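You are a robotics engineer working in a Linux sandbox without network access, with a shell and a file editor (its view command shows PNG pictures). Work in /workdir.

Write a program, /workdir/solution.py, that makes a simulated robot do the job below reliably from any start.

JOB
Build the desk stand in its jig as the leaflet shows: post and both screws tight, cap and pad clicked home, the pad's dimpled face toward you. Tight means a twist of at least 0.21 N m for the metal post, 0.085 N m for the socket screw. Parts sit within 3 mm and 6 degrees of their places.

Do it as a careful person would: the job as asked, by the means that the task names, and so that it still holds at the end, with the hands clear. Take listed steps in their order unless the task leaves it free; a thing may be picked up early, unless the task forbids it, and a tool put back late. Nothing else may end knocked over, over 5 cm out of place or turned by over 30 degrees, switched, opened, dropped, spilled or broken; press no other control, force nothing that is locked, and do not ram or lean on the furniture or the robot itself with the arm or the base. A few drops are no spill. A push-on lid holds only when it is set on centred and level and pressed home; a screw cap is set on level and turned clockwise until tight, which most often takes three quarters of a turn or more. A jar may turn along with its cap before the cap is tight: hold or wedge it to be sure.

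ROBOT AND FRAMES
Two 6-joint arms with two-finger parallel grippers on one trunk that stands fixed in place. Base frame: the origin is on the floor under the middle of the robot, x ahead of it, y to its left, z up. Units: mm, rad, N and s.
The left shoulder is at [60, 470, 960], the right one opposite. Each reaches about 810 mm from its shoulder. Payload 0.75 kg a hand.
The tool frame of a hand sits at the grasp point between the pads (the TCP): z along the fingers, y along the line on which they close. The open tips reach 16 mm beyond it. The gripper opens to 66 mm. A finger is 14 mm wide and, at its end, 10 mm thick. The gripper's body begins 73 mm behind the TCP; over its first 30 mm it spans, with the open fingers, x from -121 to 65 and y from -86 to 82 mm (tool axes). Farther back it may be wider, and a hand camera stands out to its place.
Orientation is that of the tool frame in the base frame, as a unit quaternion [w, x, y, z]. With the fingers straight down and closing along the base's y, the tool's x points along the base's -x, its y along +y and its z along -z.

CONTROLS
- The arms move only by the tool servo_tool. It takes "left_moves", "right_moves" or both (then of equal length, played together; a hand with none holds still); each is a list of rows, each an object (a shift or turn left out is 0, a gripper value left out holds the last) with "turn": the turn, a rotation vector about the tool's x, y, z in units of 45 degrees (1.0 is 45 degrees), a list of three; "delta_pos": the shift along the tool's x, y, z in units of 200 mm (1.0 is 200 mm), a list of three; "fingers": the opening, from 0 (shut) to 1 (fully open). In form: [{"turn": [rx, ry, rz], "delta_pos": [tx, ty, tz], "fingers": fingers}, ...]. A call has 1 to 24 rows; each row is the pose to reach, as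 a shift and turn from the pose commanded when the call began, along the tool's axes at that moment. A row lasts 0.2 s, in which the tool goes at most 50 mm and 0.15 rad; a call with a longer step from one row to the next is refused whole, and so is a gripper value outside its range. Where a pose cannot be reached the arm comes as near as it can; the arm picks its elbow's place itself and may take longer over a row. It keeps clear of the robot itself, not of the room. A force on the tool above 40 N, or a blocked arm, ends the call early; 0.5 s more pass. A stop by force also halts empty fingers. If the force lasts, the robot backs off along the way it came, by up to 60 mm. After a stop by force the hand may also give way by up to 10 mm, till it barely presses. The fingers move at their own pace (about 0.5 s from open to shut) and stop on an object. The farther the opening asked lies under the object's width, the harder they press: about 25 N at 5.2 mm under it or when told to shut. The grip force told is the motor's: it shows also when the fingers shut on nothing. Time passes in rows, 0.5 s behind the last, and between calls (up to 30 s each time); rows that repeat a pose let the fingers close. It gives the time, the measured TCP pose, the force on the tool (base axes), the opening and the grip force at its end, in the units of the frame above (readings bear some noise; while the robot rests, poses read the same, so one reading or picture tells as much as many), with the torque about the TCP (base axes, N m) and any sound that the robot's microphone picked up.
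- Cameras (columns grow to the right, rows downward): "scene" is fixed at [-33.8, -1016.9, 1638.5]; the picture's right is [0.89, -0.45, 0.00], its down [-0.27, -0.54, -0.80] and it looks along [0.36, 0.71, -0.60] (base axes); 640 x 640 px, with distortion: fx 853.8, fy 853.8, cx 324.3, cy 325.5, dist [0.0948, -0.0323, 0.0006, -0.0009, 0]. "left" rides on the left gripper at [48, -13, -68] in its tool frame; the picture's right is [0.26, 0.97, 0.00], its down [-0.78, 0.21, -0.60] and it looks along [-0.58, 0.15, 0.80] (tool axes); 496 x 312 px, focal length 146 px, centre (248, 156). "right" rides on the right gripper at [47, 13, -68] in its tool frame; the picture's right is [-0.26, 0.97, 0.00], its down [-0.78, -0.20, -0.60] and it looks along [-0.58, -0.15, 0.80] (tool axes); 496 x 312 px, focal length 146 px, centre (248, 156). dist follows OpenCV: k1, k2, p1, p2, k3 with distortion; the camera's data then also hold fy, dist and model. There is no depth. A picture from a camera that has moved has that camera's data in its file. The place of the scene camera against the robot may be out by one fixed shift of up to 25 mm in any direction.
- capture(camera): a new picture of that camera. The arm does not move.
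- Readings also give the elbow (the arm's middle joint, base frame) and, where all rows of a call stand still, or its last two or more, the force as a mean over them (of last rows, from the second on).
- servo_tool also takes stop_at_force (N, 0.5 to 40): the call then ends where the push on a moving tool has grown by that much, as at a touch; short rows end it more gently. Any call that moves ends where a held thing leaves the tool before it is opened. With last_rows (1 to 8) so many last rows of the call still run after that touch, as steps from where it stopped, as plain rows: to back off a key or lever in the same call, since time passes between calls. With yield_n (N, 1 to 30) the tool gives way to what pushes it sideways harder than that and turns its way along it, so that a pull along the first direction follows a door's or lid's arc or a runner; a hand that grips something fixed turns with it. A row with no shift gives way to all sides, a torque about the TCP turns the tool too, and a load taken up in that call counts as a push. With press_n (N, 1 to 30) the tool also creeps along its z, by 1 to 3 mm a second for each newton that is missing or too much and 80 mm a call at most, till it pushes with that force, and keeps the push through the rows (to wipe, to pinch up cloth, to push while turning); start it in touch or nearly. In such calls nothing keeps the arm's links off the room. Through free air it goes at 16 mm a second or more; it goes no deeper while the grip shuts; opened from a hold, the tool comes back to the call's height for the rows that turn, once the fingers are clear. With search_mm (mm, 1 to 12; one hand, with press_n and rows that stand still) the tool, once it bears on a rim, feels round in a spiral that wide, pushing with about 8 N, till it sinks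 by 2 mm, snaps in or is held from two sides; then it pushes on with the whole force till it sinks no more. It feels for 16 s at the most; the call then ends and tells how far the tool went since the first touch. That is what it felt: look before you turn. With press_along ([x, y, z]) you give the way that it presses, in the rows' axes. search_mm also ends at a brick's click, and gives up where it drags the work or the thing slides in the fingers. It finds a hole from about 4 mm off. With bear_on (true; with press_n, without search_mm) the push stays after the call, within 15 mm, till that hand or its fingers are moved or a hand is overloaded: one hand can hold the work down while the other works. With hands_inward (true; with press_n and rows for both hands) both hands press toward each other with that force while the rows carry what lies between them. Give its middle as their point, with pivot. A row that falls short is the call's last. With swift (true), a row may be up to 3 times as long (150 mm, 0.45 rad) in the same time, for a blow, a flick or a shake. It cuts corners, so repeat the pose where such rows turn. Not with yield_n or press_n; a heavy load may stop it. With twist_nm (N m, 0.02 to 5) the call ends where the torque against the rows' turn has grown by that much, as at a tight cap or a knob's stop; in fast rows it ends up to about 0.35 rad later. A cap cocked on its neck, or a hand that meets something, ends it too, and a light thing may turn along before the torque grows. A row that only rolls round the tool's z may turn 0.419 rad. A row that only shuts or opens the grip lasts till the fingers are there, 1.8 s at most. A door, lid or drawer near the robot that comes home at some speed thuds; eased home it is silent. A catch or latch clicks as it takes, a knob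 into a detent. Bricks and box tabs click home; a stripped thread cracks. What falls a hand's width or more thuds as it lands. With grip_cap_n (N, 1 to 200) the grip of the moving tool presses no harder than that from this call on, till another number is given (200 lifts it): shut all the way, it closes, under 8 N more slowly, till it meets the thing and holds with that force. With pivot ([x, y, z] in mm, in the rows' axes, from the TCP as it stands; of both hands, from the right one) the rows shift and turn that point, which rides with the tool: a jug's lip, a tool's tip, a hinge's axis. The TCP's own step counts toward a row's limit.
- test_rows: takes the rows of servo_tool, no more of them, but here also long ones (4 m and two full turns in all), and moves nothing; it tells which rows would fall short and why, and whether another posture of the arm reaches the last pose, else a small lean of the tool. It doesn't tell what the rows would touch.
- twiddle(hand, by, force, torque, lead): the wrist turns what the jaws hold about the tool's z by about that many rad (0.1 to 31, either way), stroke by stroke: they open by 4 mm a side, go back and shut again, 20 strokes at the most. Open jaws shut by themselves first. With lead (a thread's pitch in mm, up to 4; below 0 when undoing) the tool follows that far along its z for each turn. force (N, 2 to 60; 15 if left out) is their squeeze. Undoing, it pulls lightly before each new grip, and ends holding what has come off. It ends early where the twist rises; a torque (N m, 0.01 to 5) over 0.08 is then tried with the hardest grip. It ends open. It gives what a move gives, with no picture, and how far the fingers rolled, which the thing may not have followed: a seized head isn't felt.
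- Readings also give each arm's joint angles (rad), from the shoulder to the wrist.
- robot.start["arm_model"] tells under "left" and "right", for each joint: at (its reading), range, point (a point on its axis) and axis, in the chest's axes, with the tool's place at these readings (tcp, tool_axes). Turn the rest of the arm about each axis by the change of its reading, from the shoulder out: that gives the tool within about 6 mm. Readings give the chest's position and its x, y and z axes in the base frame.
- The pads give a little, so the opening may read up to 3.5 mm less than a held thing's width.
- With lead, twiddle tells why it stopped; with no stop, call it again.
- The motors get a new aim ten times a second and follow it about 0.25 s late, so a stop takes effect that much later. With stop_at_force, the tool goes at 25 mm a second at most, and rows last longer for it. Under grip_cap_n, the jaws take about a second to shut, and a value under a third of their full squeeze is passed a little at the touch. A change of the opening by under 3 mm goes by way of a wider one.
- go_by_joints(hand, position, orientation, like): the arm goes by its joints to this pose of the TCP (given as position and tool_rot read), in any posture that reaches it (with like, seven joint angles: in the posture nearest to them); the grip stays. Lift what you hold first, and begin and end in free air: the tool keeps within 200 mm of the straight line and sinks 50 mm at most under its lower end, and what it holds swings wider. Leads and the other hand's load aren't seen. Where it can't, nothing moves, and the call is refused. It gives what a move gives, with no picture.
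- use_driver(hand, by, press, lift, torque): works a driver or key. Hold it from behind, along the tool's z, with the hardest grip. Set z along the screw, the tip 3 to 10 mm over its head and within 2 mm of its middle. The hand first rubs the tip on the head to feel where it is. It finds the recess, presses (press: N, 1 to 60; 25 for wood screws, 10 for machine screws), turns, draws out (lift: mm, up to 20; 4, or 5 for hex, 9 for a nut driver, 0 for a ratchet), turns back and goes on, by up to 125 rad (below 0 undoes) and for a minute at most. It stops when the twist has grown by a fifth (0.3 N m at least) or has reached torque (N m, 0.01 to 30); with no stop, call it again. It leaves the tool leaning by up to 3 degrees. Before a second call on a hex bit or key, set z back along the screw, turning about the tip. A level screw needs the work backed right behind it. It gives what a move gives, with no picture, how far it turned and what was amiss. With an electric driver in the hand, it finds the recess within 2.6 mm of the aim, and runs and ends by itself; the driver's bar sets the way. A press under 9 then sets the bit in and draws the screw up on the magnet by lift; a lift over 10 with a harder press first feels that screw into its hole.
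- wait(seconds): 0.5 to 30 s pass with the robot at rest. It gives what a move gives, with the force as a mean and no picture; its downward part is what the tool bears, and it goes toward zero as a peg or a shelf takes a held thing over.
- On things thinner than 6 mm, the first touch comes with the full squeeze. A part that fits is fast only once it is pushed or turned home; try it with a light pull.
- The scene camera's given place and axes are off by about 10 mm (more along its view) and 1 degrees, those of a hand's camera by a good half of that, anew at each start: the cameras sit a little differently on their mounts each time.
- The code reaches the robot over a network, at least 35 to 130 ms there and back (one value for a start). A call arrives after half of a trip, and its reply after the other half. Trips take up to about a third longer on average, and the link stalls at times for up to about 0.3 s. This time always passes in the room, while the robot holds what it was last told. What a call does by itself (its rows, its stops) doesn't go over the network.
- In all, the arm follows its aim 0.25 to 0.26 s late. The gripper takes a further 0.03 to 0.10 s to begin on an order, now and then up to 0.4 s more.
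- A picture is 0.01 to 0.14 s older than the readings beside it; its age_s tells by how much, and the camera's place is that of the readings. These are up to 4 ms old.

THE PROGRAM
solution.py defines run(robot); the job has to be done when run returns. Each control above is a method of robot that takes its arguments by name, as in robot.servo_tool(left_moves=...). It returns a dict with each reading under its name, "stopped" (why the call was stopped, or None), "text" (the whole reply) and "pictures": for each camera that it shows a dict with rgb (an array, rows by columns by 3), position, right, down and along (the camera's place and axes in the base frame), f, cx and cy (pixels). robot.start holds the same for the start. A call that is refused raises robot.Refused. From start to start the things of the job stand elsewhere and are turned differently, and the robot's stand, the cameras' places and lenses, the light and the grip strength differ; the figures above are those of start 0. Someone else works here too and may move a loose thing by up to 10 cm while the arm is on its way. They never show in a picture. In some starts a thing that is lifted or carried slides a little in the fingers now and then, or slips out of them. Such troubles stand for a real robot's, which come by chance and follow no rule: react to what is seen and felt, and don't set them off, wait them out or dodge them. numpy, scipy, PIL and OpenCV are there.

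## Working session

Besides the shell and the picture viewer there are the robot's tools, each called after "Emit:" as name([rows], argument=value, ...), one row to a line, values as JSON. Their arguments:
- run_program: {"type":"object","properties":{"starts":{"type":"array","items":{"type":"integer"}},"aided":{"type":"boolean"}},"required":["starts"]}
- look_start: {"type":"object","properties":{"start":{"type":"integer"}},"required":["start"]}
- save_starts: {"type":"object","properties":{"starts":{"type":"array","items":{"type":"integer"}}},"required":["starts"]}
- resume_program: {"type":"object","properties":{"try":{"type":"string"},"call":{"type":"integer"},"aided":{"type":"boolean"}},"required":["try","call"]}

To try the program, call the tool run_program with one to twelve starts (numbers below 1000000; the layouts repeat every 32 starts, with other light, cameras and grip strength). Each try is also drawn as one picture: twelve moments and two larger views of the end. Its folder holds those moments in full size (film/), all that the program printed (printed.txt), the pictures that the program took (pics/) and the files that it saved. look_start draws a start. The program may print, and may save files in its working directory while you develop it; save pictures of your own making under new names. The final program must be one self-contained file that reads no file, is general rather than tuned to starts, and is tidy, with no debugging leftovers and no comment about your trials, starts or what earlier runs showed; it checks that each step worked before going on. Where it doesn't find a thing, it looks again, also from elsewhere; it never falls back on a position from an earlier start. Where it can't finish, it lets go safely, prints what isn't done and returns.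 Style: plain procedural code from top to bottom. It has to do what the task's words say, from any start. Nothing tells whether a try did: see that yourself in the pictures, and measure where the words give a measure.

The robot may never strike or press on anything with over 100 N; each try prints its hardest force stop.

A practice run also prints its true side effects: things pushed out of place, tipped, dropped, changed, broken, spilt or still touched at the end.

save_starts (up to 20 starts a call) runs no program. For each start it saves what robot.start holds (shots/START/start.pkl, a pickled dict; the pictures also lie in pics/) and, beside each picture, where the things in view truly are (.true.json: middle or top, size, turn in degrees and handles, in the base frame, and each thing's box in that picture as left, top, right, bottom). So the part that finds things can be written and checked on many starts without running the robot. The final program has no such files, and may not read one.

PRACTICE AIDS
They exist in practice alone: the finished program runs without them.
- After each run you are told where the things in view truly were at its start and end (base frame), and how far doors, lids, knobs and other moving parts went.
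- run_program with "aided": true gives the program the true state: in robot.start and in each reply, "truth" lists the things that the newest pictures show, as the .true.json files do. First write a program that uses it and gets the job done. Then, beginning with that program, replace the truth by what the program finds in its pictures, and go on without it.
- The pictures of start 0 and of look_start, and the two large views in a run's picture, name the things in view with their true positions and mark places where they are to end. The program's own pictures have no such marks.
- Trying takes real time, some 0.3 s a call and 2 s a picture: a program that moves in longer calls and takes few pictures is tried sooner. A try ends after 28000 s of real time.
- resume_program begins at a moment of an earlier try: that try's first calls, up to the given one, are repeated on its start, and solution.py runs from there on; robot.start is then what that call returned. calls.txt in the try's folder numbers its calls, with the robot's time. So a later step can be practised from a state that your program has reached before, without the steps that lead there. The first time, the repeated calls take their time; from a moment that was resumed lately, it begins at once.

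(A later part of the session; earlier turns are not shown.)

```bash
cd /workdir && ls && wc -l src/* && cat /tmp/estA/out.txt /tmp/estB/out.txt; ps aux | grep python | head
```

```text
__pycache__
ba.py
ba2.py
build.py
c1.pkl
c1.py
c2.py
c3.pkl
c3.py
c3w.pkl
c4.py
cal.py
calls.py
cmdtrack.py
dbg.py
dev.py
dim.py
e1.py
e2.py
e3.py
ed.py
ex.py
f1.py
f2.pkl
f2.py
f3.py
hooks.py
inhand.py
kin.py
lg.py
m039.py
main.py
mp.py
mv.py
o1.txt
o2.txt
ortho.py
part.sh
pics
pl.sh
play.py
plshow.py
r1.py
rec.py
rel.py
rp.py
runs
shots
show.py
smoke.py
sol_full.py
solution.py
src
src_039
src_ctx4
src_ctx5
src_ctx6
start0
summ.py
sv.py
t1.py
t10.py
t11.py
t12.py
t13.py
t14.py
t15.py
t16.py
t17.py
t18.py
t19.py
t2.py
t3.py
t4.py
t5.py
t6.py
t7.py
t8.py
t9.py
tracer.py
tt.sh
v
vis.py
  297 src/p1_geometry.py
  165 src/p2_filter.py
  273 src/p3_sight.py
  256 src/p4_motion.py
  260 src/p5_finding.py
  488 src/p6_handling.py
  146 src/p7_job.py
 1885 total
agent     3970  0.0  0.0   4320  2692 ?        S    21:45   0:00 grep pythoncat: /tmp/estB/out.txt: No such file or directory
```

```bash
cd /workdir && cat src/p1*.py src/p2*.py
```

```text
"""Builds the desk stand of the leaflet in its jig.

The hand cameras are matched against edge models of the parts. One Kalman filter holds the
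errors of both arms and the pose of every thing, so a held part and its seat are always
known against each other. Lengths are in mm, angles in rad, poses are 4 x 4 matrices.
"""
import functools

import cv2
import numpy as np
from scipy.spatial.transform import Rotation

# ---------------------------------------------------------------- poses

DEG = np.pi / 180
UP = np.array([0., 0., 1.])
DOWN = np.diag([-1., 1., -1.])
FREE = 1e4


def frame(R=np.eye(3), p=(0, 0, 0)):
    T = np.eye(4)
    T[:3, :3], T[:3, 3] = R, p
    return T


def rot_y(a):
    c, s = np.cos(a), np.sin(a)
    return np.array([[c, 0, s], [0, 1, 0], [-s, 0, c]])


def rot_z(a):
    c, s = np.cos(a), np.sin(a)
    return np.array([[c, -s, 0], [s, c, 0], [0, 0, 1]])


def at(x=0., y=0., z=0., yaw=0.):
    return frame(rot_z(yaw), (x, y, z))


def yaw_of(T):
    return np.arctan2(T[1, 0], T[0, 0])


def wrap(a):
    return (a + np.pi) % (2 * np.pi) - np.pi


def invert(T):
    return frame(T[:3, :3].T, -T[:3, 3] @ T[:3, :3])


def apply(T, points):
    return points @ T[:3, :3].T + T[:3, 3]


def from_twist(d):
    return frame(Rotation.from_rotvec(d[3:]).as_matrix(), d[:3])


def to_twist(T):
    return np.r_[T[:3, 3], Rotation.from_matrix(T[:3, :3]).as_rotvec()]


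def adjoint(T):
    A = np.zeros((6, 6))
    A[:3, :3] = A[3:, 3:] = T[:3, :3]
    A[:3, 3:] = np.cross(T[:3, 3], T[:3, :3].T).T
    return A


def spread(side, height, lean, turn):
    """Standard deviations of a pose: mm sideways, mm upward, degrees of lean and of turn."""
    return np.array([side, side, height, lean * DEG, lean * DEG, turn * DEG])


# ---------------------------------------------------------------- the robot

HANDS = ('left', 'right')
OTHER = {'left': 'right', 'right': 'left'}
SIDE = {'left': -1, 'right': 1}
SHOULDER = {'left': np.array([60., 470., 960.]), 'right': np.array([60., -470., 960.])}
UPPER_ARM, FOREARM, WRIST = np.array([59.55, 0., 299.95]), 300., 199.8
JOINT_LOW = np.array([-2.9, -1.7, 0.3, -2.9, 0.15, -2.9])
JOINT_HIGH = np.array([2.9, 1.17, 3.0, 2.9, 2.1, 2.9])
OPENING = 66.
MOUNT = {hand: frame(Rotation.from_matrix([[-.2560 * s, -.7750, -.5778], [.9667, -.2053 * s, -.1530 * s],
                                           [0, -.5977, .8017]]).as_matrix(), (48, 12.9 * s, -67.6))
         for hand, s in SIDE.items()}
# A finger in tool axes, y counted outward from its gripping face: the hulls of its two halves, its clear edges.
FINGER_BLADE = np.array([[7.3, .2, 16.8], [.4, .1, 16.6], [-2.4, .7, 11.6], [9.7, 3.4, 13.9], [18.2, 21.2, -27.4],
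                         [-23, 6.3, -46.4], [22, 7.4, -55], [-26, 7, -64], [22, 7, -62]])
FINGER_ROOT = np.array([[18.2, 21.2, -27.4], [20, 31, -36], [22, 41, -48], [22, 45, -60], [22, 7.4, -55], [0, 9, -62]])
FINGER_EDGES = np.array([[[7.3, .25, 16.77], [.43, .15, 16.55], [3, 1, 8]],
                         [[-2.37, .68, 11.63], [-22.96, 6.29, -46.42], [0, 2, 0]],
                         [[9.67, 3.39, 13.85], [18.15, 21.2, -27.43], [10, 4, -15]],
                         [[5.63, 3.61, -13.82], [10.53, 6.2, -39.86], [14, 5, -25]],
                         [[21.98, 7.41, -55.19], [.26, 9.52, -54.76], [10, 8, -62]],
                         [[13.7, 6.67, -45.32], [20.88, 7.58, -53.01], [22, 6, -42]]])


def chain(hand, q):
    """The tool's pose at joint angles q, each joint's axis and a point on it, and the links' directions."""
    s, shoulder = SIDE[hand], SHOULDER[hand]
    R1 = rot_z(s * q[0]) @ rot_y(q[1])
    R3 = R1 @ rot_y(q[2]) @ rot_z(s * q[3])
    R5 = R3 @ rot_y(q[4]) @ rot_z(s * q[5])
    elbow = shoulder + R1 @ UPPER_ARM
    wrist = elbow + FOREARM * R3[:, 2]
    axes = np.array([s * UP, R1[:, 1], R1[:, 1], s * R3[:, 2], R3[:, 1], s * R5[:, 2]])
    points = np.array([shoulder, shoulder, elbow, wrist, wrist, wrist])
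    links = np.array([(elbow - shoulder) / FOREARM, R3[:, 2], R5[:, 2], R5[:, 0]])
    return frame(R5, wrist + WRIST * R5[:, 2]), axes, points, links


def joints_for(hand, T):
    s, R = SIDE[hand], T[:3, :3]
    w = T[:3, 3] - WRIST * R[:, 2] - SHOULDER[hand]
    upper, crook = np.linalg.norm(UPPER_ARM), np.arctan2(UPPER_ARM[0], UPPER_ARM[2])
    bend = np.arccos(np.clip((w @ w - upper ** 2 - FOREARM ** 2) / (2 * upper * FOREARM), -1, 1))
    waist = np.arctan2(w[1], w[0])
    lean = np.arctan2(np.hypot(w[0], w[1]), w[2]) - np.arctan2(FOREARM * np.sin(bend), upper + FOREARM * np.cos(bend))
    M = (rot_z(waist) @ rot_y(lean + bend)).T @ R
    return np.array([s * waist, lean - crook, bend + crook, s * np.arctan2(M[1, 2], M[0, 2]),
                     np.arccos(np.clip(M[2, 2], -1, 1)), s * np.arctan2(M[2, 1], -M[2, 0])])


def stretch(hand, T):
    return np.linalg.norm(T[:3, 3] - WRIST * T[:3, 2] - SHOULDER[hand])


# ---------------------------------------------------------------- the things

TABLE = 750.
DISC, BLOCK = 0, 1


def disc(x, y, z0, z1, radius, hole=0., rims=2):
    """A round solid. Both of its rims show as edges, or the upper one, or none."""
    return DISC, x, y, z0, z1, radius, hole, 0., rims


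def block(x, y, z0, z1, length, width, yaw=0., rims=2):
    return BLOCK, x, y, z0, z1, length / 2, width / 2, yaw * DEG, rims


def tower(x, length, top):
    return [block(x, 0, 8, top, length, 33.6)] + [block(x, y, top, top + 5.5, length, 4.5) for y in (-14.55, 14.55)]


BOARD_POSTS = -107.5 + 43 * np.arange(6)
SHAPES = {
    'jig': [block(68, 0, 0, 8, 263, 122)] + tower(136.5, 28, 142) + tower(175.5, 20, 158.5)
    + [block(48.6 * np.cos(a * DEG), 48.6 * np.sin(a * DEG), 8, 12, 5.5, 24, a) for a in (45, 135, 225, 315)]
    + [block(x, -52.3, 8, 13, 6, 11) for x in (-9.4, 9.4)] + [disc(x, y, 8, 12, 5.5, rims=0) for x in (-54, 190) for y in (-52, 52)],
    'tray': [block(0, 0, 0, 6, 165, 70, rims=1)] + [s for x in (-47.5, 47.5) for s in (disc(x, 0, 6, 16, 13), disc(x, 0, 16, 21, 6.5))],
    'board': [block(0, -1, 0, 6, 250, 60, rims=1)] + [disc(x, 0, 6, 16, 7.5) for x in BOARD_POSTS[:4]]
    + [disc(x, 0, 16, 21, 5.3) for x in BOARD_POSTS[:2]] + [disc(x, 0, 6, 17, 8.2, 3.7) for x in BOARD_POSTS[4:]],
    'rack': [block(0, -35, 0, 6, 180, 125, rims=1), block(-4, -65, 6, 23, 132, 54, rims=0)]
    + [block(x, 0, 6, 48, 12, 30, rims=0) for x in (-33, 33)],
    'foot': [disc(0, 0, 0, 3.5, 45), block(0, -50, 0, 3.5, 12, 14), disc(0, 0, 3.5, 34.5, 7.8), disc(0, 0, 34.5, 52, 3.6)],
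    'weight': [disc(0, 0, 0, 6, 28, 8.3)],
    'dome': [disc(0, 0, 0, 4, 45), disc(0, 0, 4, 14, 38, rims=0), disc(0, 0, 14, 24, 26, rims=0),
             disc(0, 0, 24, 33, 19.5, 7.9)],
    'post': [disc(0, 0, 0, 81, 16), disc(0, 0, 81, 111, 10.6)],
    'sleeve': [disc(0, 0, 0, 80, 20, 17.2)],
    'collar': [disc(0, 0, 0, 19, 21, 11.9), block(30, 0, 0, 12, 30, 17.4), disc(50, 0, 0, 12, 12), disc(50, 0, 12, 30.5, 5.1, 3.2)],
    'cap': [disc(0, 0, 0, 11, 19.6), disc(0, 0, 11, 15, 12, rims=0)],
    'nylon': [disc(0, 0, 0, 2, 12, 5.8)],
    'arm': [disc(0, 0, 0, 13.3, 12, 6), block(40, 0, 0, 13.3, 66, 17.5), block(80.3, 0, 0, 13.3, 17.4, 24), disc(89, 0, 0, 13.3, 12),
            disc(89, 0, 13.3, 32, 5.1, 3.2)],
    'cup': [disc(0, 0, 0, 5.4, 11, 3.2)],
    'screw': [disc(0, 0, 0, 12, 3), disc(0, 0, 12, 18, 4.8, 2.7)],
    'holder': [disc(0, 0, 0, 13.3, 12, 6), block(15, 0, 0, 13.3, 14, 17.5), block(34, 0, 0, 3, 24, 24), block(34, 0, 3, 32, 24, 17.5)],
    'pad': [block(0, 0, 19, 123, 86, 8), block(0, 0, 0, 19, 12, 4)],
}
# The leaning leaflet and the wall behind it, from the leaflet's lower edge.
BACKDROP = [block(0, 100 + 16 * k, -5, 30 * (k + 1), 426, 200) for k in range(9)] + [block(0, 245, -5, 600, 1600, 100)]
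FORKS = {'arm': np.array([136.5, 0, 141.5]), 'holder': np.array([175.5, 0, 157.5])}
FIXTURES = ('jig', 'tray', 'board', 'rack')
ROUND = ('weight', 'dome', 'post', 'sleeve', 'cap', 'nylon', 'cup', 'screw')
# How the parts lie that can fall over.
LYING = {'post': frame(rot_y(90 * DEG), 16 * UP), 'sleeve': frame(rot_y(90 * DEG), 20 * UP), 'screw': frame(rot_y(78 * DEG), 2.5 * UP)}


def kind_of(name):
    return name.rstrip('12')


def is_lying(T):
    return bool(T[2, 2] < .7)


def edge_points(solids, eye, step):
    """Points and directions along the edges that the solids show to an eye."""
    points, ways, owners = [], [], []

    def line(a, b, owner):
        a, b = np.array(a, float), np.array(b, float)
        length = np.linalg.norm(b - a)
        n = int(length / step + .5)
        if n:
            points.append(a + np.outer((np.arange(n) + .5) / n, b - a))
            ways.append(np.tile((b - a) / length, (n, 1)))
            owners.append(np.full(n, owner))

    for owner, (form, x, y, z0, z1, a, b, yaw, rims) in enumerate(solids):
        levels = (z1, z0)[:rims]
        if rims and form == DISC:
            for r in (a, b) if b else (a,):
                t = np.linspace(0, 2 * np.pi, max(12, int(2 * np.pi * r / step)), endpoint=False)
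                for z in levels:
                    points.append(np.c_[x + r * np.cos(t), y + r * np.sin(t), np.full(len(t), z)])
                    ways.append(np.c_[-np.sin(t), np.cos(t), 0 * t])
                    owners.append(np.full(len(t), owner))
            away = np.hypot(eye[0] - x, eye[1] - y)
            for s in (-1, 1) if away > 1.05 * a else ():
                t = np.arctan2(eye[1] - y, eye[0] - x) + s * np.arccos(a / away)
                foot = x + a * np.cos(t), y + a * np.sin(t)
                line((*foot, z0), (*foot, z1), owner)
        elif rims:
            corners = np.array([[a, b], [-a, b], [-a, -b], [a, -b]]) @ rot_z(yaw)[:2, :2].T + [x, y]
            for i in range(4):
                line((*corners[i], z0), (*corners[i], z1), owner)
                for z in levels:
                    line((*corners[i], z), (*corners[i - 1], z), owner)
    points, ways, owners = np.vstack(points), np.vstack(ways), np.concatenate(owners)
    tops = np.array([s[4] for s in solids])[owners]
    keep = np.ones(len(points), bool)
    for k, solid in enumerate(solids):
        keep &= (owners == k) | (tops > solid[4] + .3) | (clearance([solid], points) > .05)
    return points[keep], ways[keep]


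def outline_of(solids, step=4.):
    """Points along all rims of the solids."""
    return edge_points([solid[:8] + (2,) for solid in solids], FREE * UP, step)[0]


def clearance(solids, points):
    """How far each point lies outside the solids (below zero: inside)."""
    nearest = np.full(points.shape[:-1], FREE)
    for form, x, y, z0, z1, a, b, yaw, _ in solids:
        p = points[..., :2] - [x, y]
        if form == DISC:
            r = np.hypot(p[..., 0], p[..., 1])
            side = np.maximum(r - a, b - r) if b else r - a
        else:
            side = (abs(p @ rot_z(yaw)[:2, :2]) - [a, b]).max(-1)
        nearest = np.minimum(nearest, np.maximum(side, np.maximum(z0 - points[..., 2], points[..., 2] - z1)))
    return nearest


def hidden(solids, points, eye, grow):
    """Which points the solids, grown a little, hide from an eye."""
    out = np.zeros(len(points), bool)
    sight = eye - points + 1e-9
    for form, x, y, z0, z1, a, b, yaw, _ in solids:
        u, v = (z0 - grow - points[:, 2]) / sight[:, 2], (z1 + grow - points[:, 2]) / sight[:, 2]
        enter, leave = np.maximum(np.minimum(u, v), 0), np.minimum(np.maximum(u, v), 1)
        p, d = points[:, :2] - [x, y], sight[:, :2]
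        if form == DISC:
            dd, pd = (d * d).sum(1), (p * d).sum(1)
            half = np.sqrt(np.maximum(pd * pd - dd * ((p * p).sum(1) - (a + grow) ** 2), 0))
            enter, leave = np.maximum(enter, (-pd - half) / dd), np.minimum(leave, (half - pd) / dd)
            hit = leave > enter
            if b:
                hit &= np.maximum(np.hypot(*(p + d * enter[:, None]).T), np.hypot(*(p + d * leave[:, None]).T)) > b - grow
        else:
            R, size = rot_z(yaw)[:2, :2], np.array([a, b]) + grow
            u, v = (-size - p @ R) / (d @ R), (size - p @ R) / (d @ R)
            hit = np.minimum(leave, np.maximum(u, v).min(1)) > np.maximum(enter, np.minimum(u, v).max(1))
        out |= hit
    return out


def extent(solids):
    """The middle and the radius of a ball round the solids."""
    ends = np.array([[x + sx * reach, y + sy * reach, z] for form, x, y, z0, z1, a, b, _, _ in solids
                     for reach in [np.hypot(a, b) if form == BLOCK else a]
                     for sx, sy in ((1, 0), (-1, 0), (0, 1), (0, -1)) for z in (z0, z1)])
    middle = (ends.min(0) + ends.max(0)) / 2
    return middle, np.linalg.norm(ends - middle, axis=1).max()


BALL = {kind: extent(solids) for kind, solids in SHAPES.items()}
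OUTLINE = {kind: outline_of(solids, max(4., BALL[kind][1] / 12)) for kind, solids in SHAPES.items()}


def middle_of(name, pose):
    return apply(pose, BALL[kind_of(name)][0])


def top_of(name, pose):
    return apply(pose, OUTLINE[kind_of(name)])[:, 2].max()


# ---------------------------------------------------------------- what is known, and how well

NAMES = ('jig', 'tray', 'board', 'rack', 'foot', 'weight1', 'weight2', 'dome', 'post', 'sleeve', 'collar', 'cap',
         'nylon1', 'nylon2', 'arm', 'cup1', 'cup2', 'screw1', 'screw2', 'holder', 'pad')
# The errors of an arm: joint offsets, play in the joints, sag (joint, link that loads it), the camera's seat.
SAG = ((1, 0), (1, 1), (1, 2), (2, 1), (2, 2), (3, 2), (4, 2), (3, 3), (4, 3), (5, 3))
PLAY, DRIFT = .17 * DEG, .1 * DEG
ARM_SPREAD = np.r_[np.array([1.2, 1.2, 1.2, 2, 2, 2]) * DEG, [PLAY] * 6,
                   np.array([.6, .7, .4, .6, .5, 1.2, 1.2, .4, .4, .4]) * DEG, spread(5, 6.5, .5, .5)]
ARM_SIZE = len(ARM_SPREAD)
SLOT = {hand: i * ARM_SIZE + np.arange(ARM_SIZE) for i, hand in enumerate(HANDS)}
SLOT.update({name: 2 * ARM_SIZE + 6 * i + np.arange(6) for i, name in enumerate(NAMES)})
SIZE = 2 * ARM_SIZE + 6 * len(NAMES)

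READING = spread(.07, .07, .05, .05)

state = {}
things = {}


def begin(robot):
    things.clear()
    state.clear()
    state.update(robot=robot, random=np.random.default_rng(0), built=[], done=[], command=dict.fromkeys(HANDS), mount={},
                 clicks=0, lost={}, dropped=None, trim={hand: np.zeros(3) for hand in HANDS},
                 errors={hand: np.zeros(ARM_SIZE) for hand in HANDS}, joints={hand: np.zeros(6) for hand in HANDS},
                 cov=np.diag(np.r_[ARM_SPREAD, ARM_SPREAD, np.zeros(6 * len(NAMES))] ** 2))
    take_reply(robot.start)
    for hand in HANDS:
        tool = camera_reading(robot.start['pictures'][hand]) @ invert(MOUNT[hand])
        state['mount'][hand] = frame(p=-apply(invert(tool), np.array(robot.start[hand + '_position']))) @ MOUNT[hand]


def camera_reading(picture):
    axes = np.array([picture['right'], picture['down'], picture['along']]).T
    return frame(Rotation.from_matrix(axes).as_matrix(), picture['position'])


def joints_at(hand, T, rough, deviation):
    """Joint angles that agree best with a pose reading and with rough angles."""
    q = rough
    for _ in range(2):
        F, axes, points, _ = chain(hand, q)
        J = np.c_[np.cross(axes, T[:3, 3] - points), axes].T / READING[:, None]
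        miss = np.r_[T[:3, 3] - F[:3, 3], Rotation.from_matrix(T[:3, :3] @ F[:3, :3].T).as_rotvec()] / READING
        q = q + np.linalg.solve(J.T @ J + np.eye(6) / deviation ** 2, J.T @ miss + (rough - q) / deviation ** 2)
    return q


def take_reply(reply):
    state['reply'] = reply
    for hand in HANDS:
        T = frame(Rotation.from_quat(np.roll(reply[hand + '_tool_rot'], -1)).as_matrix(), reply[hand + '_position'])
        set_joints(hand, joints_at(hand, T, np.delete(reply[hand + '_joint angles'], 2), .04 * DEG))
    return reply


def gap_of(hand):
    return state['reply'][hand + '_finger_gap']


def set_joints(hand, q):
    """Notes new joint readings. The play of each joint that moved is unknown again, and its offset drifts."""
    moved = abs(q - state['joints'][hand])
    kept = np.exp(-.25 * (moved / PLAY) ** 2)
    offsets, slots, cov = SLOT[hand][:6], SLOT[hand][6:12], state['cov']
    cov[offsets, offsets] += DRIFT ** 2 * np.minimum(moved + moved.mean(), 1)
    cov[slots] *= kept[:, None]
    cov[:, slots] *= kept
    cov[slots, slots] += PLAY ** 2 * (1 - kept ** 2)
    state['errors'][hand][6:12] *= kept
    state['joints'][hand] = q


def error_basis(hand, q):
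    _, axes, _, links = chain(hand, q)
    moments = axes @ np.cross(UP, links).T
    basis = np.c_[np.eye(6), np.eye(6), np.zeros((6, len(SAG)))]
    for k, (joint, link) in enumerate(SAG):
        basis[joint, 12 + k] = moments[joint, link]
    return basis


def locate(name):
    """The true pose of a hand, a thing or the room (None), and how it hangs on the filter's state."""
    J = np.zeros((6, SIZE))
    if name is None:
        return np.eye(4), J
    if name in HANDS:
        q = state['joints'][name]
        basis = error_basis(name, q)
        T, axes, points, _ = chain(name, q + basis @ state['errors'][name][:-6])
        J[:, SLOT[name][:-6]] = np.c_[np.cross(points, axes), axes].T @ basis
        return T, J
    T, J = locate(things[name]['on'])
    T = T @ things[name]['pose']
    J[:, SLOT[name]] = adjoint(T)
    return T, J


def pose_of(name):
    return pose_of(things[name]['on']) @ things[name]['pose'] if name in things else locate(name)[0]


def camera_seat(hand):
    d = state['errors'][hand][-6:]
    return frame(from_twist(d)[:3, :3] @ MOUNT[hand][:3, :3], MOUNT[hand][:3, 3] + d[:3])


def locate_camera(hand):
    T, J = locate(hand)
    seat = camera_seat(hand)
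    J[:, SLOT[hand][-6:]] = adjoint(T @ frame(p=seat[:3, 3]))
    return T @ seat, J


def correct(J, information, twist):
    """Kalman step for a measured twist that hangs on the state by J."""
    PJ = state['cov'] @ J.T
    gain = PJ @ np.linalg.solve(np.eye(6) + information @ J @ PJ, information)
    change, cov = gain @ twist, state['cov'] - gain @ PJ.T
    state['cov'] = (cov + cov.T) / 2
    for hand in HANDS:
        state['errors'][hand] += change[SLOT[hand]]
    for name, thing in things.items():
        thing['pose'] = thing['pose'] @ from_twist(change[SLOT[name]])


def loosen(name, deviations, axes=np.eye(4)):
    """Adds doubt to a thing's pose, given in axes that are placed in the thing's own frame."""
    A = adjoint(axes)
    state['cov'][np.ix_(SLOT[name], SLOT[name])] += A @ np.diag(deviations ** 2) @ A.T


def put(name, on, pose, deviations):
    """Starts a thing afresh at a pose on another one."""
    things[name] = {'on': on, 'pose': pose}
    state['cov'][SLOT[name]] = 0
    state['cov'][:, SLOT[name]] = 0
    loosen(name, deviations)


def hand_over(name, on):
    """From now on the thing rides on another one, or on a hand, or on the room."""
    (T, J), (base, base_J) = locate(name), locate(on)
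    A = np.eye(SIZE)
    A[SLOT[name]] = adjoint(invert(T)) @ (J - base_J)
    state['cov'] = A @ state['cov'] @ A.T
    things[name] = {'on': on, 'pose': invert(base) @ T}


def pin(name, spot, base, place, deviations):
    """Tells the filter that a spot of a thing lies at a place of its base, within the deviations."""
    (T, J), (B, base_J) = locate(name), locate(base)
    T, B = T @ spot, B @ place
    correct(adjoint(invert(B)) @ (J - base_J), np.diag(deviations ** -2.), -to_twist(invert(B) @ T))


def doubt(name, base, spot=np.eye(4)):
    """Standard deviations of a spot of a thing against its base."""
    (T, J), (_, base_J) = locate(name), locate(base)
    J = adjoint(invert(T @ spot)) @ (J - base_J)
    return np.sqrt(np.diag(J @ state['cov'] @ J.T))
```

```bash
cd /workdir && cat src/p3*.py
```

```text
# ---------------------------------------------------------------- seeing

def project(view, points):
    """Pixels of points given in the camera's frame."""
    return view['f'] * points[..., :2] / np.maximum(points[..., 2:], 1) + view['centre']


def sample(image, pixels, way=cv2.INTER_LINEAR):
    pixels = pixels.astype(np.float32)
    return cv2.remap(image, pixels[..., 0], pixels[..., 1], way, borderMode=cv2.BORDER_REPLICATE)


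def finger_points(points, side, gap):
    return (points + [0, gap / 2, 0]) * [1, side, 1]


def view_from(hand, picture):
    """A picture made ready for matching: its gradients, its thin edges and the pixels free of the fingers."""
    view = {'hand': hand, 'rgb': picture['rgb'], 'gap': gap_of(hand), 'f': picture['f'],
            'centre': np.array([picture['cx'], picture['cy']]) - .5,
            'joints': joints_at(hand, camera_reading(picture) @ invert(state['mount'][hand]), state['joints'][hand], .07 * DEG)}
    smooth = cv2.GaussianBlur(255 * (picture['rgb'].astype(np.float32) / 255) ** .8, (0, 0), .7)
    gx, gy = cv2.Sobel(smooth, -1, 1, 0) / 8, cv2.Sobel(smooth, -1, 0, 1) / 8
    view['gradient'] = [(100 * g).astype(np.int16) for g in (gx, gy)]
    double = np.dstack([(gx * gx - gy * gy).mean(2), 2 * (gx * gy).mean(2)])
    strength, angle = np.hypot(double[..., 0], double[..., 1]) ** .5, np.arctan2(double[..., 1], double[..., 0]) / 2
    grid, step = np.dstack(np.mgrid[:angle.shape[0], :angle.shape[1]][::-1]), np.dstack([np.cos(angle), np.sin(angle)])
    ridge = (strength > 2) & (strength >= sample(strength, grid + step)) & (strength >= sample(strength, grid - step))
    covered = np.zeros(angle.shape, np.uint8)
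    for side in (-1, 1):
        for half in (FINGER_BLADE, FINGER_ROOT):
            hull = project(view, apply(invert(camera_seat(hand)), finger_points(half, side, view['gap'])))
            cv2.fillConvexPoly(covered, cv2.convexHull(hull.round().astype(np.int32)), 1)
    view['free'] = cv2.dilate(covered, np.ones((5, 5))) == 0
    view['edges'] = (double * (view['free'] * ridge / (strength * (strength + 8) + 1e-6))[..., None]).astype(np.float32)
    return view


def snapshot(hand):
    view = view_from(hand, state['robot'].capture(camera=hand)['pictures'][hand])
    set_joints(hand, view['joints'])
    return view


def finger_outline(view, seat):
    """Pixels along the clear edges of the open fingers, their outward normals, and which are the long ones."""
    pixels, normals, long = [], [], []
    for side in (-1, 1):
        near = side == SIDE[view['hand']]
        for k, edge in enumerate(FINGER_EDGES):
            if near and k == 3:
                continue
            a, b, inner = apply(invert(seat), finger_points(edge, side, view['gap']))
            share = (.25 if near else .6) if k == 4 else 1
            line = project(view, a + np.outer(np.linspace(0, share, 16 if k else 4), b - a))
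            normal = (line[-1] - line[0])[::-1] * [-1, 1] / np.linalg.norm(line[-1] - line[0])
            pixels.append(line)
            normals += [normal * np.sign(normal @ (line[0] - project(view, inner)))] * len(line)
            long += [k < 3] * len(line)
    return np.vstack(pixels), np.array(normals), np.array(long)


def seat_camera(view):
    """Finds how the camera sits on its hand from the outline of the fingers."""
    hand = view['hand']
    grey = cv2.GaussianBlur(view['rgb'].astype(np.float32).mean(2), (0, 0), .6)
    flat = cv2.GaussianBlur(np.clip(grey, 30, 90), (0, 0), 2)
    place = frame(p=MOUNT[hand][:3, 3])

    def outline(d):
        return finger_outline(view, place @ from_twist(d) @ invert(place) @ MOUNT[hand])

    def contrast(d):
        pixels, normals, long = outline(d)
        return (sample(flat, (pixels + 4 * normals)[None, long]) - sample(flat, (pixels - 4 * normals)[None, long])).mean()

    d = np.zeros(6)
    for step, n in ((4, 3), (2, 1), (1, 1)):
        d = max((d + np.r_[shift * step, 0, 0, 0] for shift in np.mgrid[-n:n + 1, -n:n + 1, -n:n + 1].reshape(3, -1).T), key=contrast)
    prior = np.diag(ARM_SPREAD[-6:] ** -2.)
    for reach in (7, 5, 4, 3, 3, 2, 2):
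        pixels, normals, _ = outline(d)
        steps = np.arange(-reach - 1, reach + 1.01, .25)
        profile = sample(grey, pixels[:, None] + steps[:, None] * normals[:, None])
        rise, steps = profile[:, 4:] - profile[:, :-4], steps[2:-2]
        merit = rise * (sample(grey, pixels[:, None] + (steps[:, None] - 3) * normals[:, None]) < 80)
        best = merit.argmax(1)
        peak = np.maximum(rise - rise[np.arange(len(best)), best, None] / 2, 0) * (abs(steps - steps[best, None]) < 2.1)
        offset = (peak * steps).sum(1) / (peak.sum(1) + 1e-9)
        inside = ((pixels > 5) & (pixels < np.array(grey.shape[::-1]) - 6)).all(1)
        weight = inside * (merit.max(1) > 12) / (1 + (3 * offset / reach) ** 2) ** 2
        H = np.array([((outline(d + 1e-4 * e)[0] - pixels) * normals).sum(1) / 1e-4 for e in np.eye(6)]).T
        information = H.T @ (H * weight[:, None])
        d = d + np.linalg.solve(information + prior, H.T @ (weight * offset) - prior @ d)
    state['errors'][hand][-6:] = d
    state['cov'][np.ix_(SLOT[hand][-6:], SLOT[hand][-6:])] = (
        np.linalg.inv(information + prior) + np.diag(spread(.3, .4, .1, .1) ** 2))


def visible_edges(view, camera, name, pose, margin=2.):
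    """The edge points of a thing that the view shows: points, their directions and their weights."""
    solids, (middle, radius) = SHAPES[kind_of(name)], BALL[kind_of(name)]
    seen = invert(camera) @ pose
    eye = invert(seen)[:3, 3]
    distance = np.linalg.norm(eye - middle)
    step = max(1.2, distance / 75, radius / 40)
    points, ways = edge_points(solids, eye, step)
    ahead = apply(seen, points)
    pixels = project(view, ahead)
    keep = (ahead[:, 2] > 20) & ((pixels > 4) & (pixels < np.array(view['free'].shape[::-1]) - 5)).all(1)
    keep[keep] = view['free'][tuple(pixels[keep].round().astype(int).T[::-1])]
    keep[keep] = ~hidden(solids, points[keep], eye, -.15)
    for other in things:
        if other != name and keep.any():
            into = invert(pose_of(other)) @ pose
            other_middle, other_radius = BALL[kind_of(other)]
            way = apply(invert(into), other_middle) - eye
            along = np.clip(way @ (middle - eye) / distance ** 2, 0, 1)
            if np.linalg.norm(way - along * (middle - eye)) < other_radius + radius:
                grow = margin if {things[other]['on'], things.get(name, {}).get('on')} & set(HANDS) else -.15
                keep[keep] = ~hidden(SHAPES[kind_of(other)], apply(into, points[keep]), apply(into, eye), grow)
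    points, ways = points[keep], ways[keep]
    length = np.linalg.norm(project(view, apply(seen, points + step * ways)) - pixels[keep], axis=1)
    return points, ways, np.minimum(length / 1.8, 1)


def edge_layout(view, seen, points, ways):
    """Pixels and normals of edge points, and how the pixels move with a twist of the thing."""
    ahead = apply(seen, points)
    pixels = project(view, ahead)
    lens = np.zeros((len(points), 2, 3))
    lens[:, 0, 0] = lens[:, 1, 1] = 1
    lens[:, :, 2] = -ahead[:, :2] / ahead[:, 2:]
    lens = (lens * view['f'] / ahead[:, 2, None, None]) @ seen[:3, :3]
    along = np.einsum('nij,nj->ni', lens, ways)
    normals = along[:, ::-1] * [-1, 1] / (np.linalg.norm(along, axis=1, keepdims=True) + 1e-9)
    return pixels, normals, np.concatenate([lens, np.cross(points[:, None], lens)], axis=2)


def doubled(normals):
    return np.stack([normals[..., 0] ** 2 - normals[..., 1] ** 2, 2 * normals[..., 0] * normals[..., 1]], axis=-1)


def widened(edges, blur):
    edges = cv2.GaussianBlur(edges, (0, 0), blur) * (2.5 * blur)
    return edges / np.maximum(1, np.hypot(edges[..., :1], edges[..., 1:]))


def edge_offsets(view, pixels, normals, width):
    """How far along its normal the nearest fitting edge lies from each pixel, and how clear it is."""
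    steps = np.arange(-np.ceil(5 * width + 2), np.ceil(5 * width + 2) + 1) / 2
    gx, gy = (sample(g, pixels[:, None] + steps[:, None] * normals[:, None], cv2.INTER_CUBIC) / 100 for g in view['gradient'])
    nx, ny = normals[:, 0, None, None], normals[:, 1, None, None]
    along, across = np.sqrt(((gx * nx + gy * ny) ** 2).mean(2)), np.sqrt(((gy * nx - gx * ny) ** 2).mean(2))
    middle = along[:, 1:-1]
    peak = (middle > along[:, :-2]) & (middle >= along[:, 2:]) & (across[:, 1:-1] < .6 * middle) & (middle > 2)
    merit = peak * middle / (middle + 20) * np.exp(-.5 * (steps[1:-1] / (width + .4)) ** 2)
    best, rows = merit.argmax(1), np.arange(len(pixels))
    a, b, c = (along[rows, best + k] for k in range(3))
    return steps[best + 1] + .25 * (a - c) / np.minimum(a - 2 * b + c, -1e-6), peak[rows, best] * b / (b + 8)


def search(view, seen, edges, cov):
    """The twist, within the doubt, that lays the edge points best on the picture's edges."""
    random = state['random']
    points, ways, weights = (e[::len(edges[0]) // 130 + 1] for e in edges)
    pixels, normals, motion = edge_layout(view, seen, points, ways)
    values, vectors = np.linalg.eigh(cov)
    root = vectors * np.sqrt(np.maximum(values, 0))
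    effect = np.einsum('ni,nij->nj', normals, motion) @ root * np.sqrt(weights / weights.sum())[:, None]
    _, sizes, basis = np.linalg.svd(effect, full_matrices=False)
    root, sizes = (root @ basis.T)[:, sizes > .5], sizes[sizes > .5]
    if not len(sizes):
        return np.zeros(6)
    count = int(np.clip(30 * np.prod(np.maximum(sizes, 1)), 200, 3000))
    trials = random.normal(0, 1.3, (count, len(sizes)))
    blur = np.clip(sizes[0] / 4, 1.2, 4)
    for _ in range(4):
        moved = pixels + (motion.reshape(-1, 6) @ root @ trials.T).T.reshape(len(trials), -1, 2)
        fit = (sample(widened(view['edges'], blur), moved) * doubled(normals)).sum(2) @ weights / weights.sum()
        best = trials[np.argsort(.004 * (trials ** 2).sum(1) - fit)[:24]]
        trials = np.vstack([best] + [best + random.normal(0, 1, best.shape) * np.minimum(.7 * blur / sizes, .6) for _ in range(14)])
        blur = max(.9, .65 * blur)
    return root @ best[0]


def match(view, camera, name, pose, cov):
    """Fits a thing's edges to a view. Gives the twist to the fit, its information, its support and its size."""
    edges = visible_edges(view, camera, name, pose)
    if edges[2].sum() < 8:
        return None
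    twist = search(view, invert(camera) @ pose, edges, cov)
    points, ways, weights = visible_edges(view, camera, name, pose @ from_twist(twist))
    if weights.sum() < 8:
        return None
    for width in (1.1, .9, .7, .6, .6):
        pixels, normals, motion = edge_layout(view, invert(camera) @ pose @ from_twist(twist), points, ways)
        offsets, clear = edge_offsets(view, pixels, normals, width)
        H = np.einsum('ni,nij->nj', normals, motion)
        weight = weights * clear / (1 + (offsets / (1.3 * width)) ** 2) ** 2
        information, pull = H.T @ (H * weight[:, None]), H.T @ (weight * (offsets + H @ twist))
        twist = cov @ np.linalg.solve(np.eye(6) + 4 * information @ cov, 4 * pull)
    support = (weights * clear * np.exp(-.5 * (offsets / .8) ** 2)).sum() / weights.sum()
    measured = twist + np.linalg.solve(information + np.diag(spread(100, 100, 200, 200) ** -2.), pull - information @ twist)
    return {'twist': measured, 'fit': twist, 'information': information, 'support': support, 'size': weights.sum()}


def track(view, name, least=.25):
    """Refines a thing's pose, and the arm's errors, by a view. Gives the match, None where it isn't in view."""
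    (camera, camera_J), (pose, J) = locate_camera(view['hand']), locate(name)
    middle, radius = BALL[kind_of(name)]
    way = apply(invert(pose), camera[:3, 3]) - middle
    distance = np.linalg.norm(way)
    if distance > 25 * radius or distance > 450 + radius or apply(invert(camera) @ pose, middle)[2] < -radius:
        return None
    J = adjoint(invert(pose)) @ (J - camera_J)
    # What the edge models themselves are good for: little doubt across the line of sight, more along it.
    slack = np.diag(spread(.15 + distance / 600, .15 + distance / 600, 30 / radius, 20 / radius) ** 2)
    slack[:3, :3] += np.outer(way, way) * (.006 + .3 / (radius + 8)) ** 2
    slack = adjoint(frame(p=middle)) @ slack @ adjoint(frame(p=middle)).T
    found = match(view, camera, name, pose, J @ state['cov'] @ J.T + slack)
    if found and found['support'] > least:
        correct(J, np.linalg.solve(np.eye(6) + found['information'] @ slack, found['information']), found['twist'])
    return found


def support_of(view, name, least=.25):
    found = track(view, name, least) if name in things else None
    return found['support'] if found else 0.


def greys_at(view, name, points):
    """How light a view is at points of a thing; not a number where the fingers or the thing itself hide them."""
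    seen = invert(locate_camera(view['hand'])[0]) @ pose_of(name)
    pixels = project(view, apply(seen, points))[None]
    shown = sample(np.pad(view['free'][1:-1, 1:-1], 1).astype(np.float32), pixels)[0] > .9
    shown &= ~hidden(SHAPES[kind_of(name)], points + .5 * UP, invert(seen)[:3, 3], 0)
    return np.where(shown, sample(view['rgb'], pixels)[0].mean(1), np.nan)


def find_tab(view):
    """Turns the foot to where a view shows its tab, dark between lighter flanks."""
    turns = np.arange(-180, 180, 1.) * DEG
    marks = np.array([(x, y, 3.5) for x in (-3, 3, -9.5, 9.5) for y in (-49, -53)])
    greys = greys_at(view, 'foot', np.vstack([apply(at(yaw=turn), marks) for turn in turns])).reshape(len(turns), -1)
    tab, flank = greys[:, :4].max(1), greys[:, 4:].min(1)
    contrast = np.convolve(np.nan_to_num((flank - tab) / (flank + tab + 20)), np.ones(5) / 5, 'same')
    if contrast.max() > .2 and abs(turns[contrast.argmax()]) > 2.5 * DEG:
        things['foot']['pose'] = things['foot']['pose'] @ at(yaw=turns[contrast.argmax()])
        loosen('foot', spread(0, 0, 0, 1.5))


def is_pale(view, name):
    """Whether the ring of a nylon washer shows light against the dark parts."""
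    greys = greys_at(view, name, np.array([apply(at(yaw=turn), np.array([8.8, 0, 2])) for turn in np.arange(0, 360, 10) * DEG]))
    return (greys > .45 * np.percentile(view['rgb'].mean(2)[view['free']], 90)).sum() > .7 * np.isfinite(greys).sum()


def track_all(view, name):
    """Tracks the fixtures, what is built and one more thing. Gives how well that one shows."""
    for other in (*FIXTURES, *state['built']):
        if other != name:
            support_of(view, other)
    support = support_of(view, name)
    if name == 'foot' and support > .25:
        find_tab(view)
    return support


def look(hand, name):
    return track_all(snapshot(hand), name)
```

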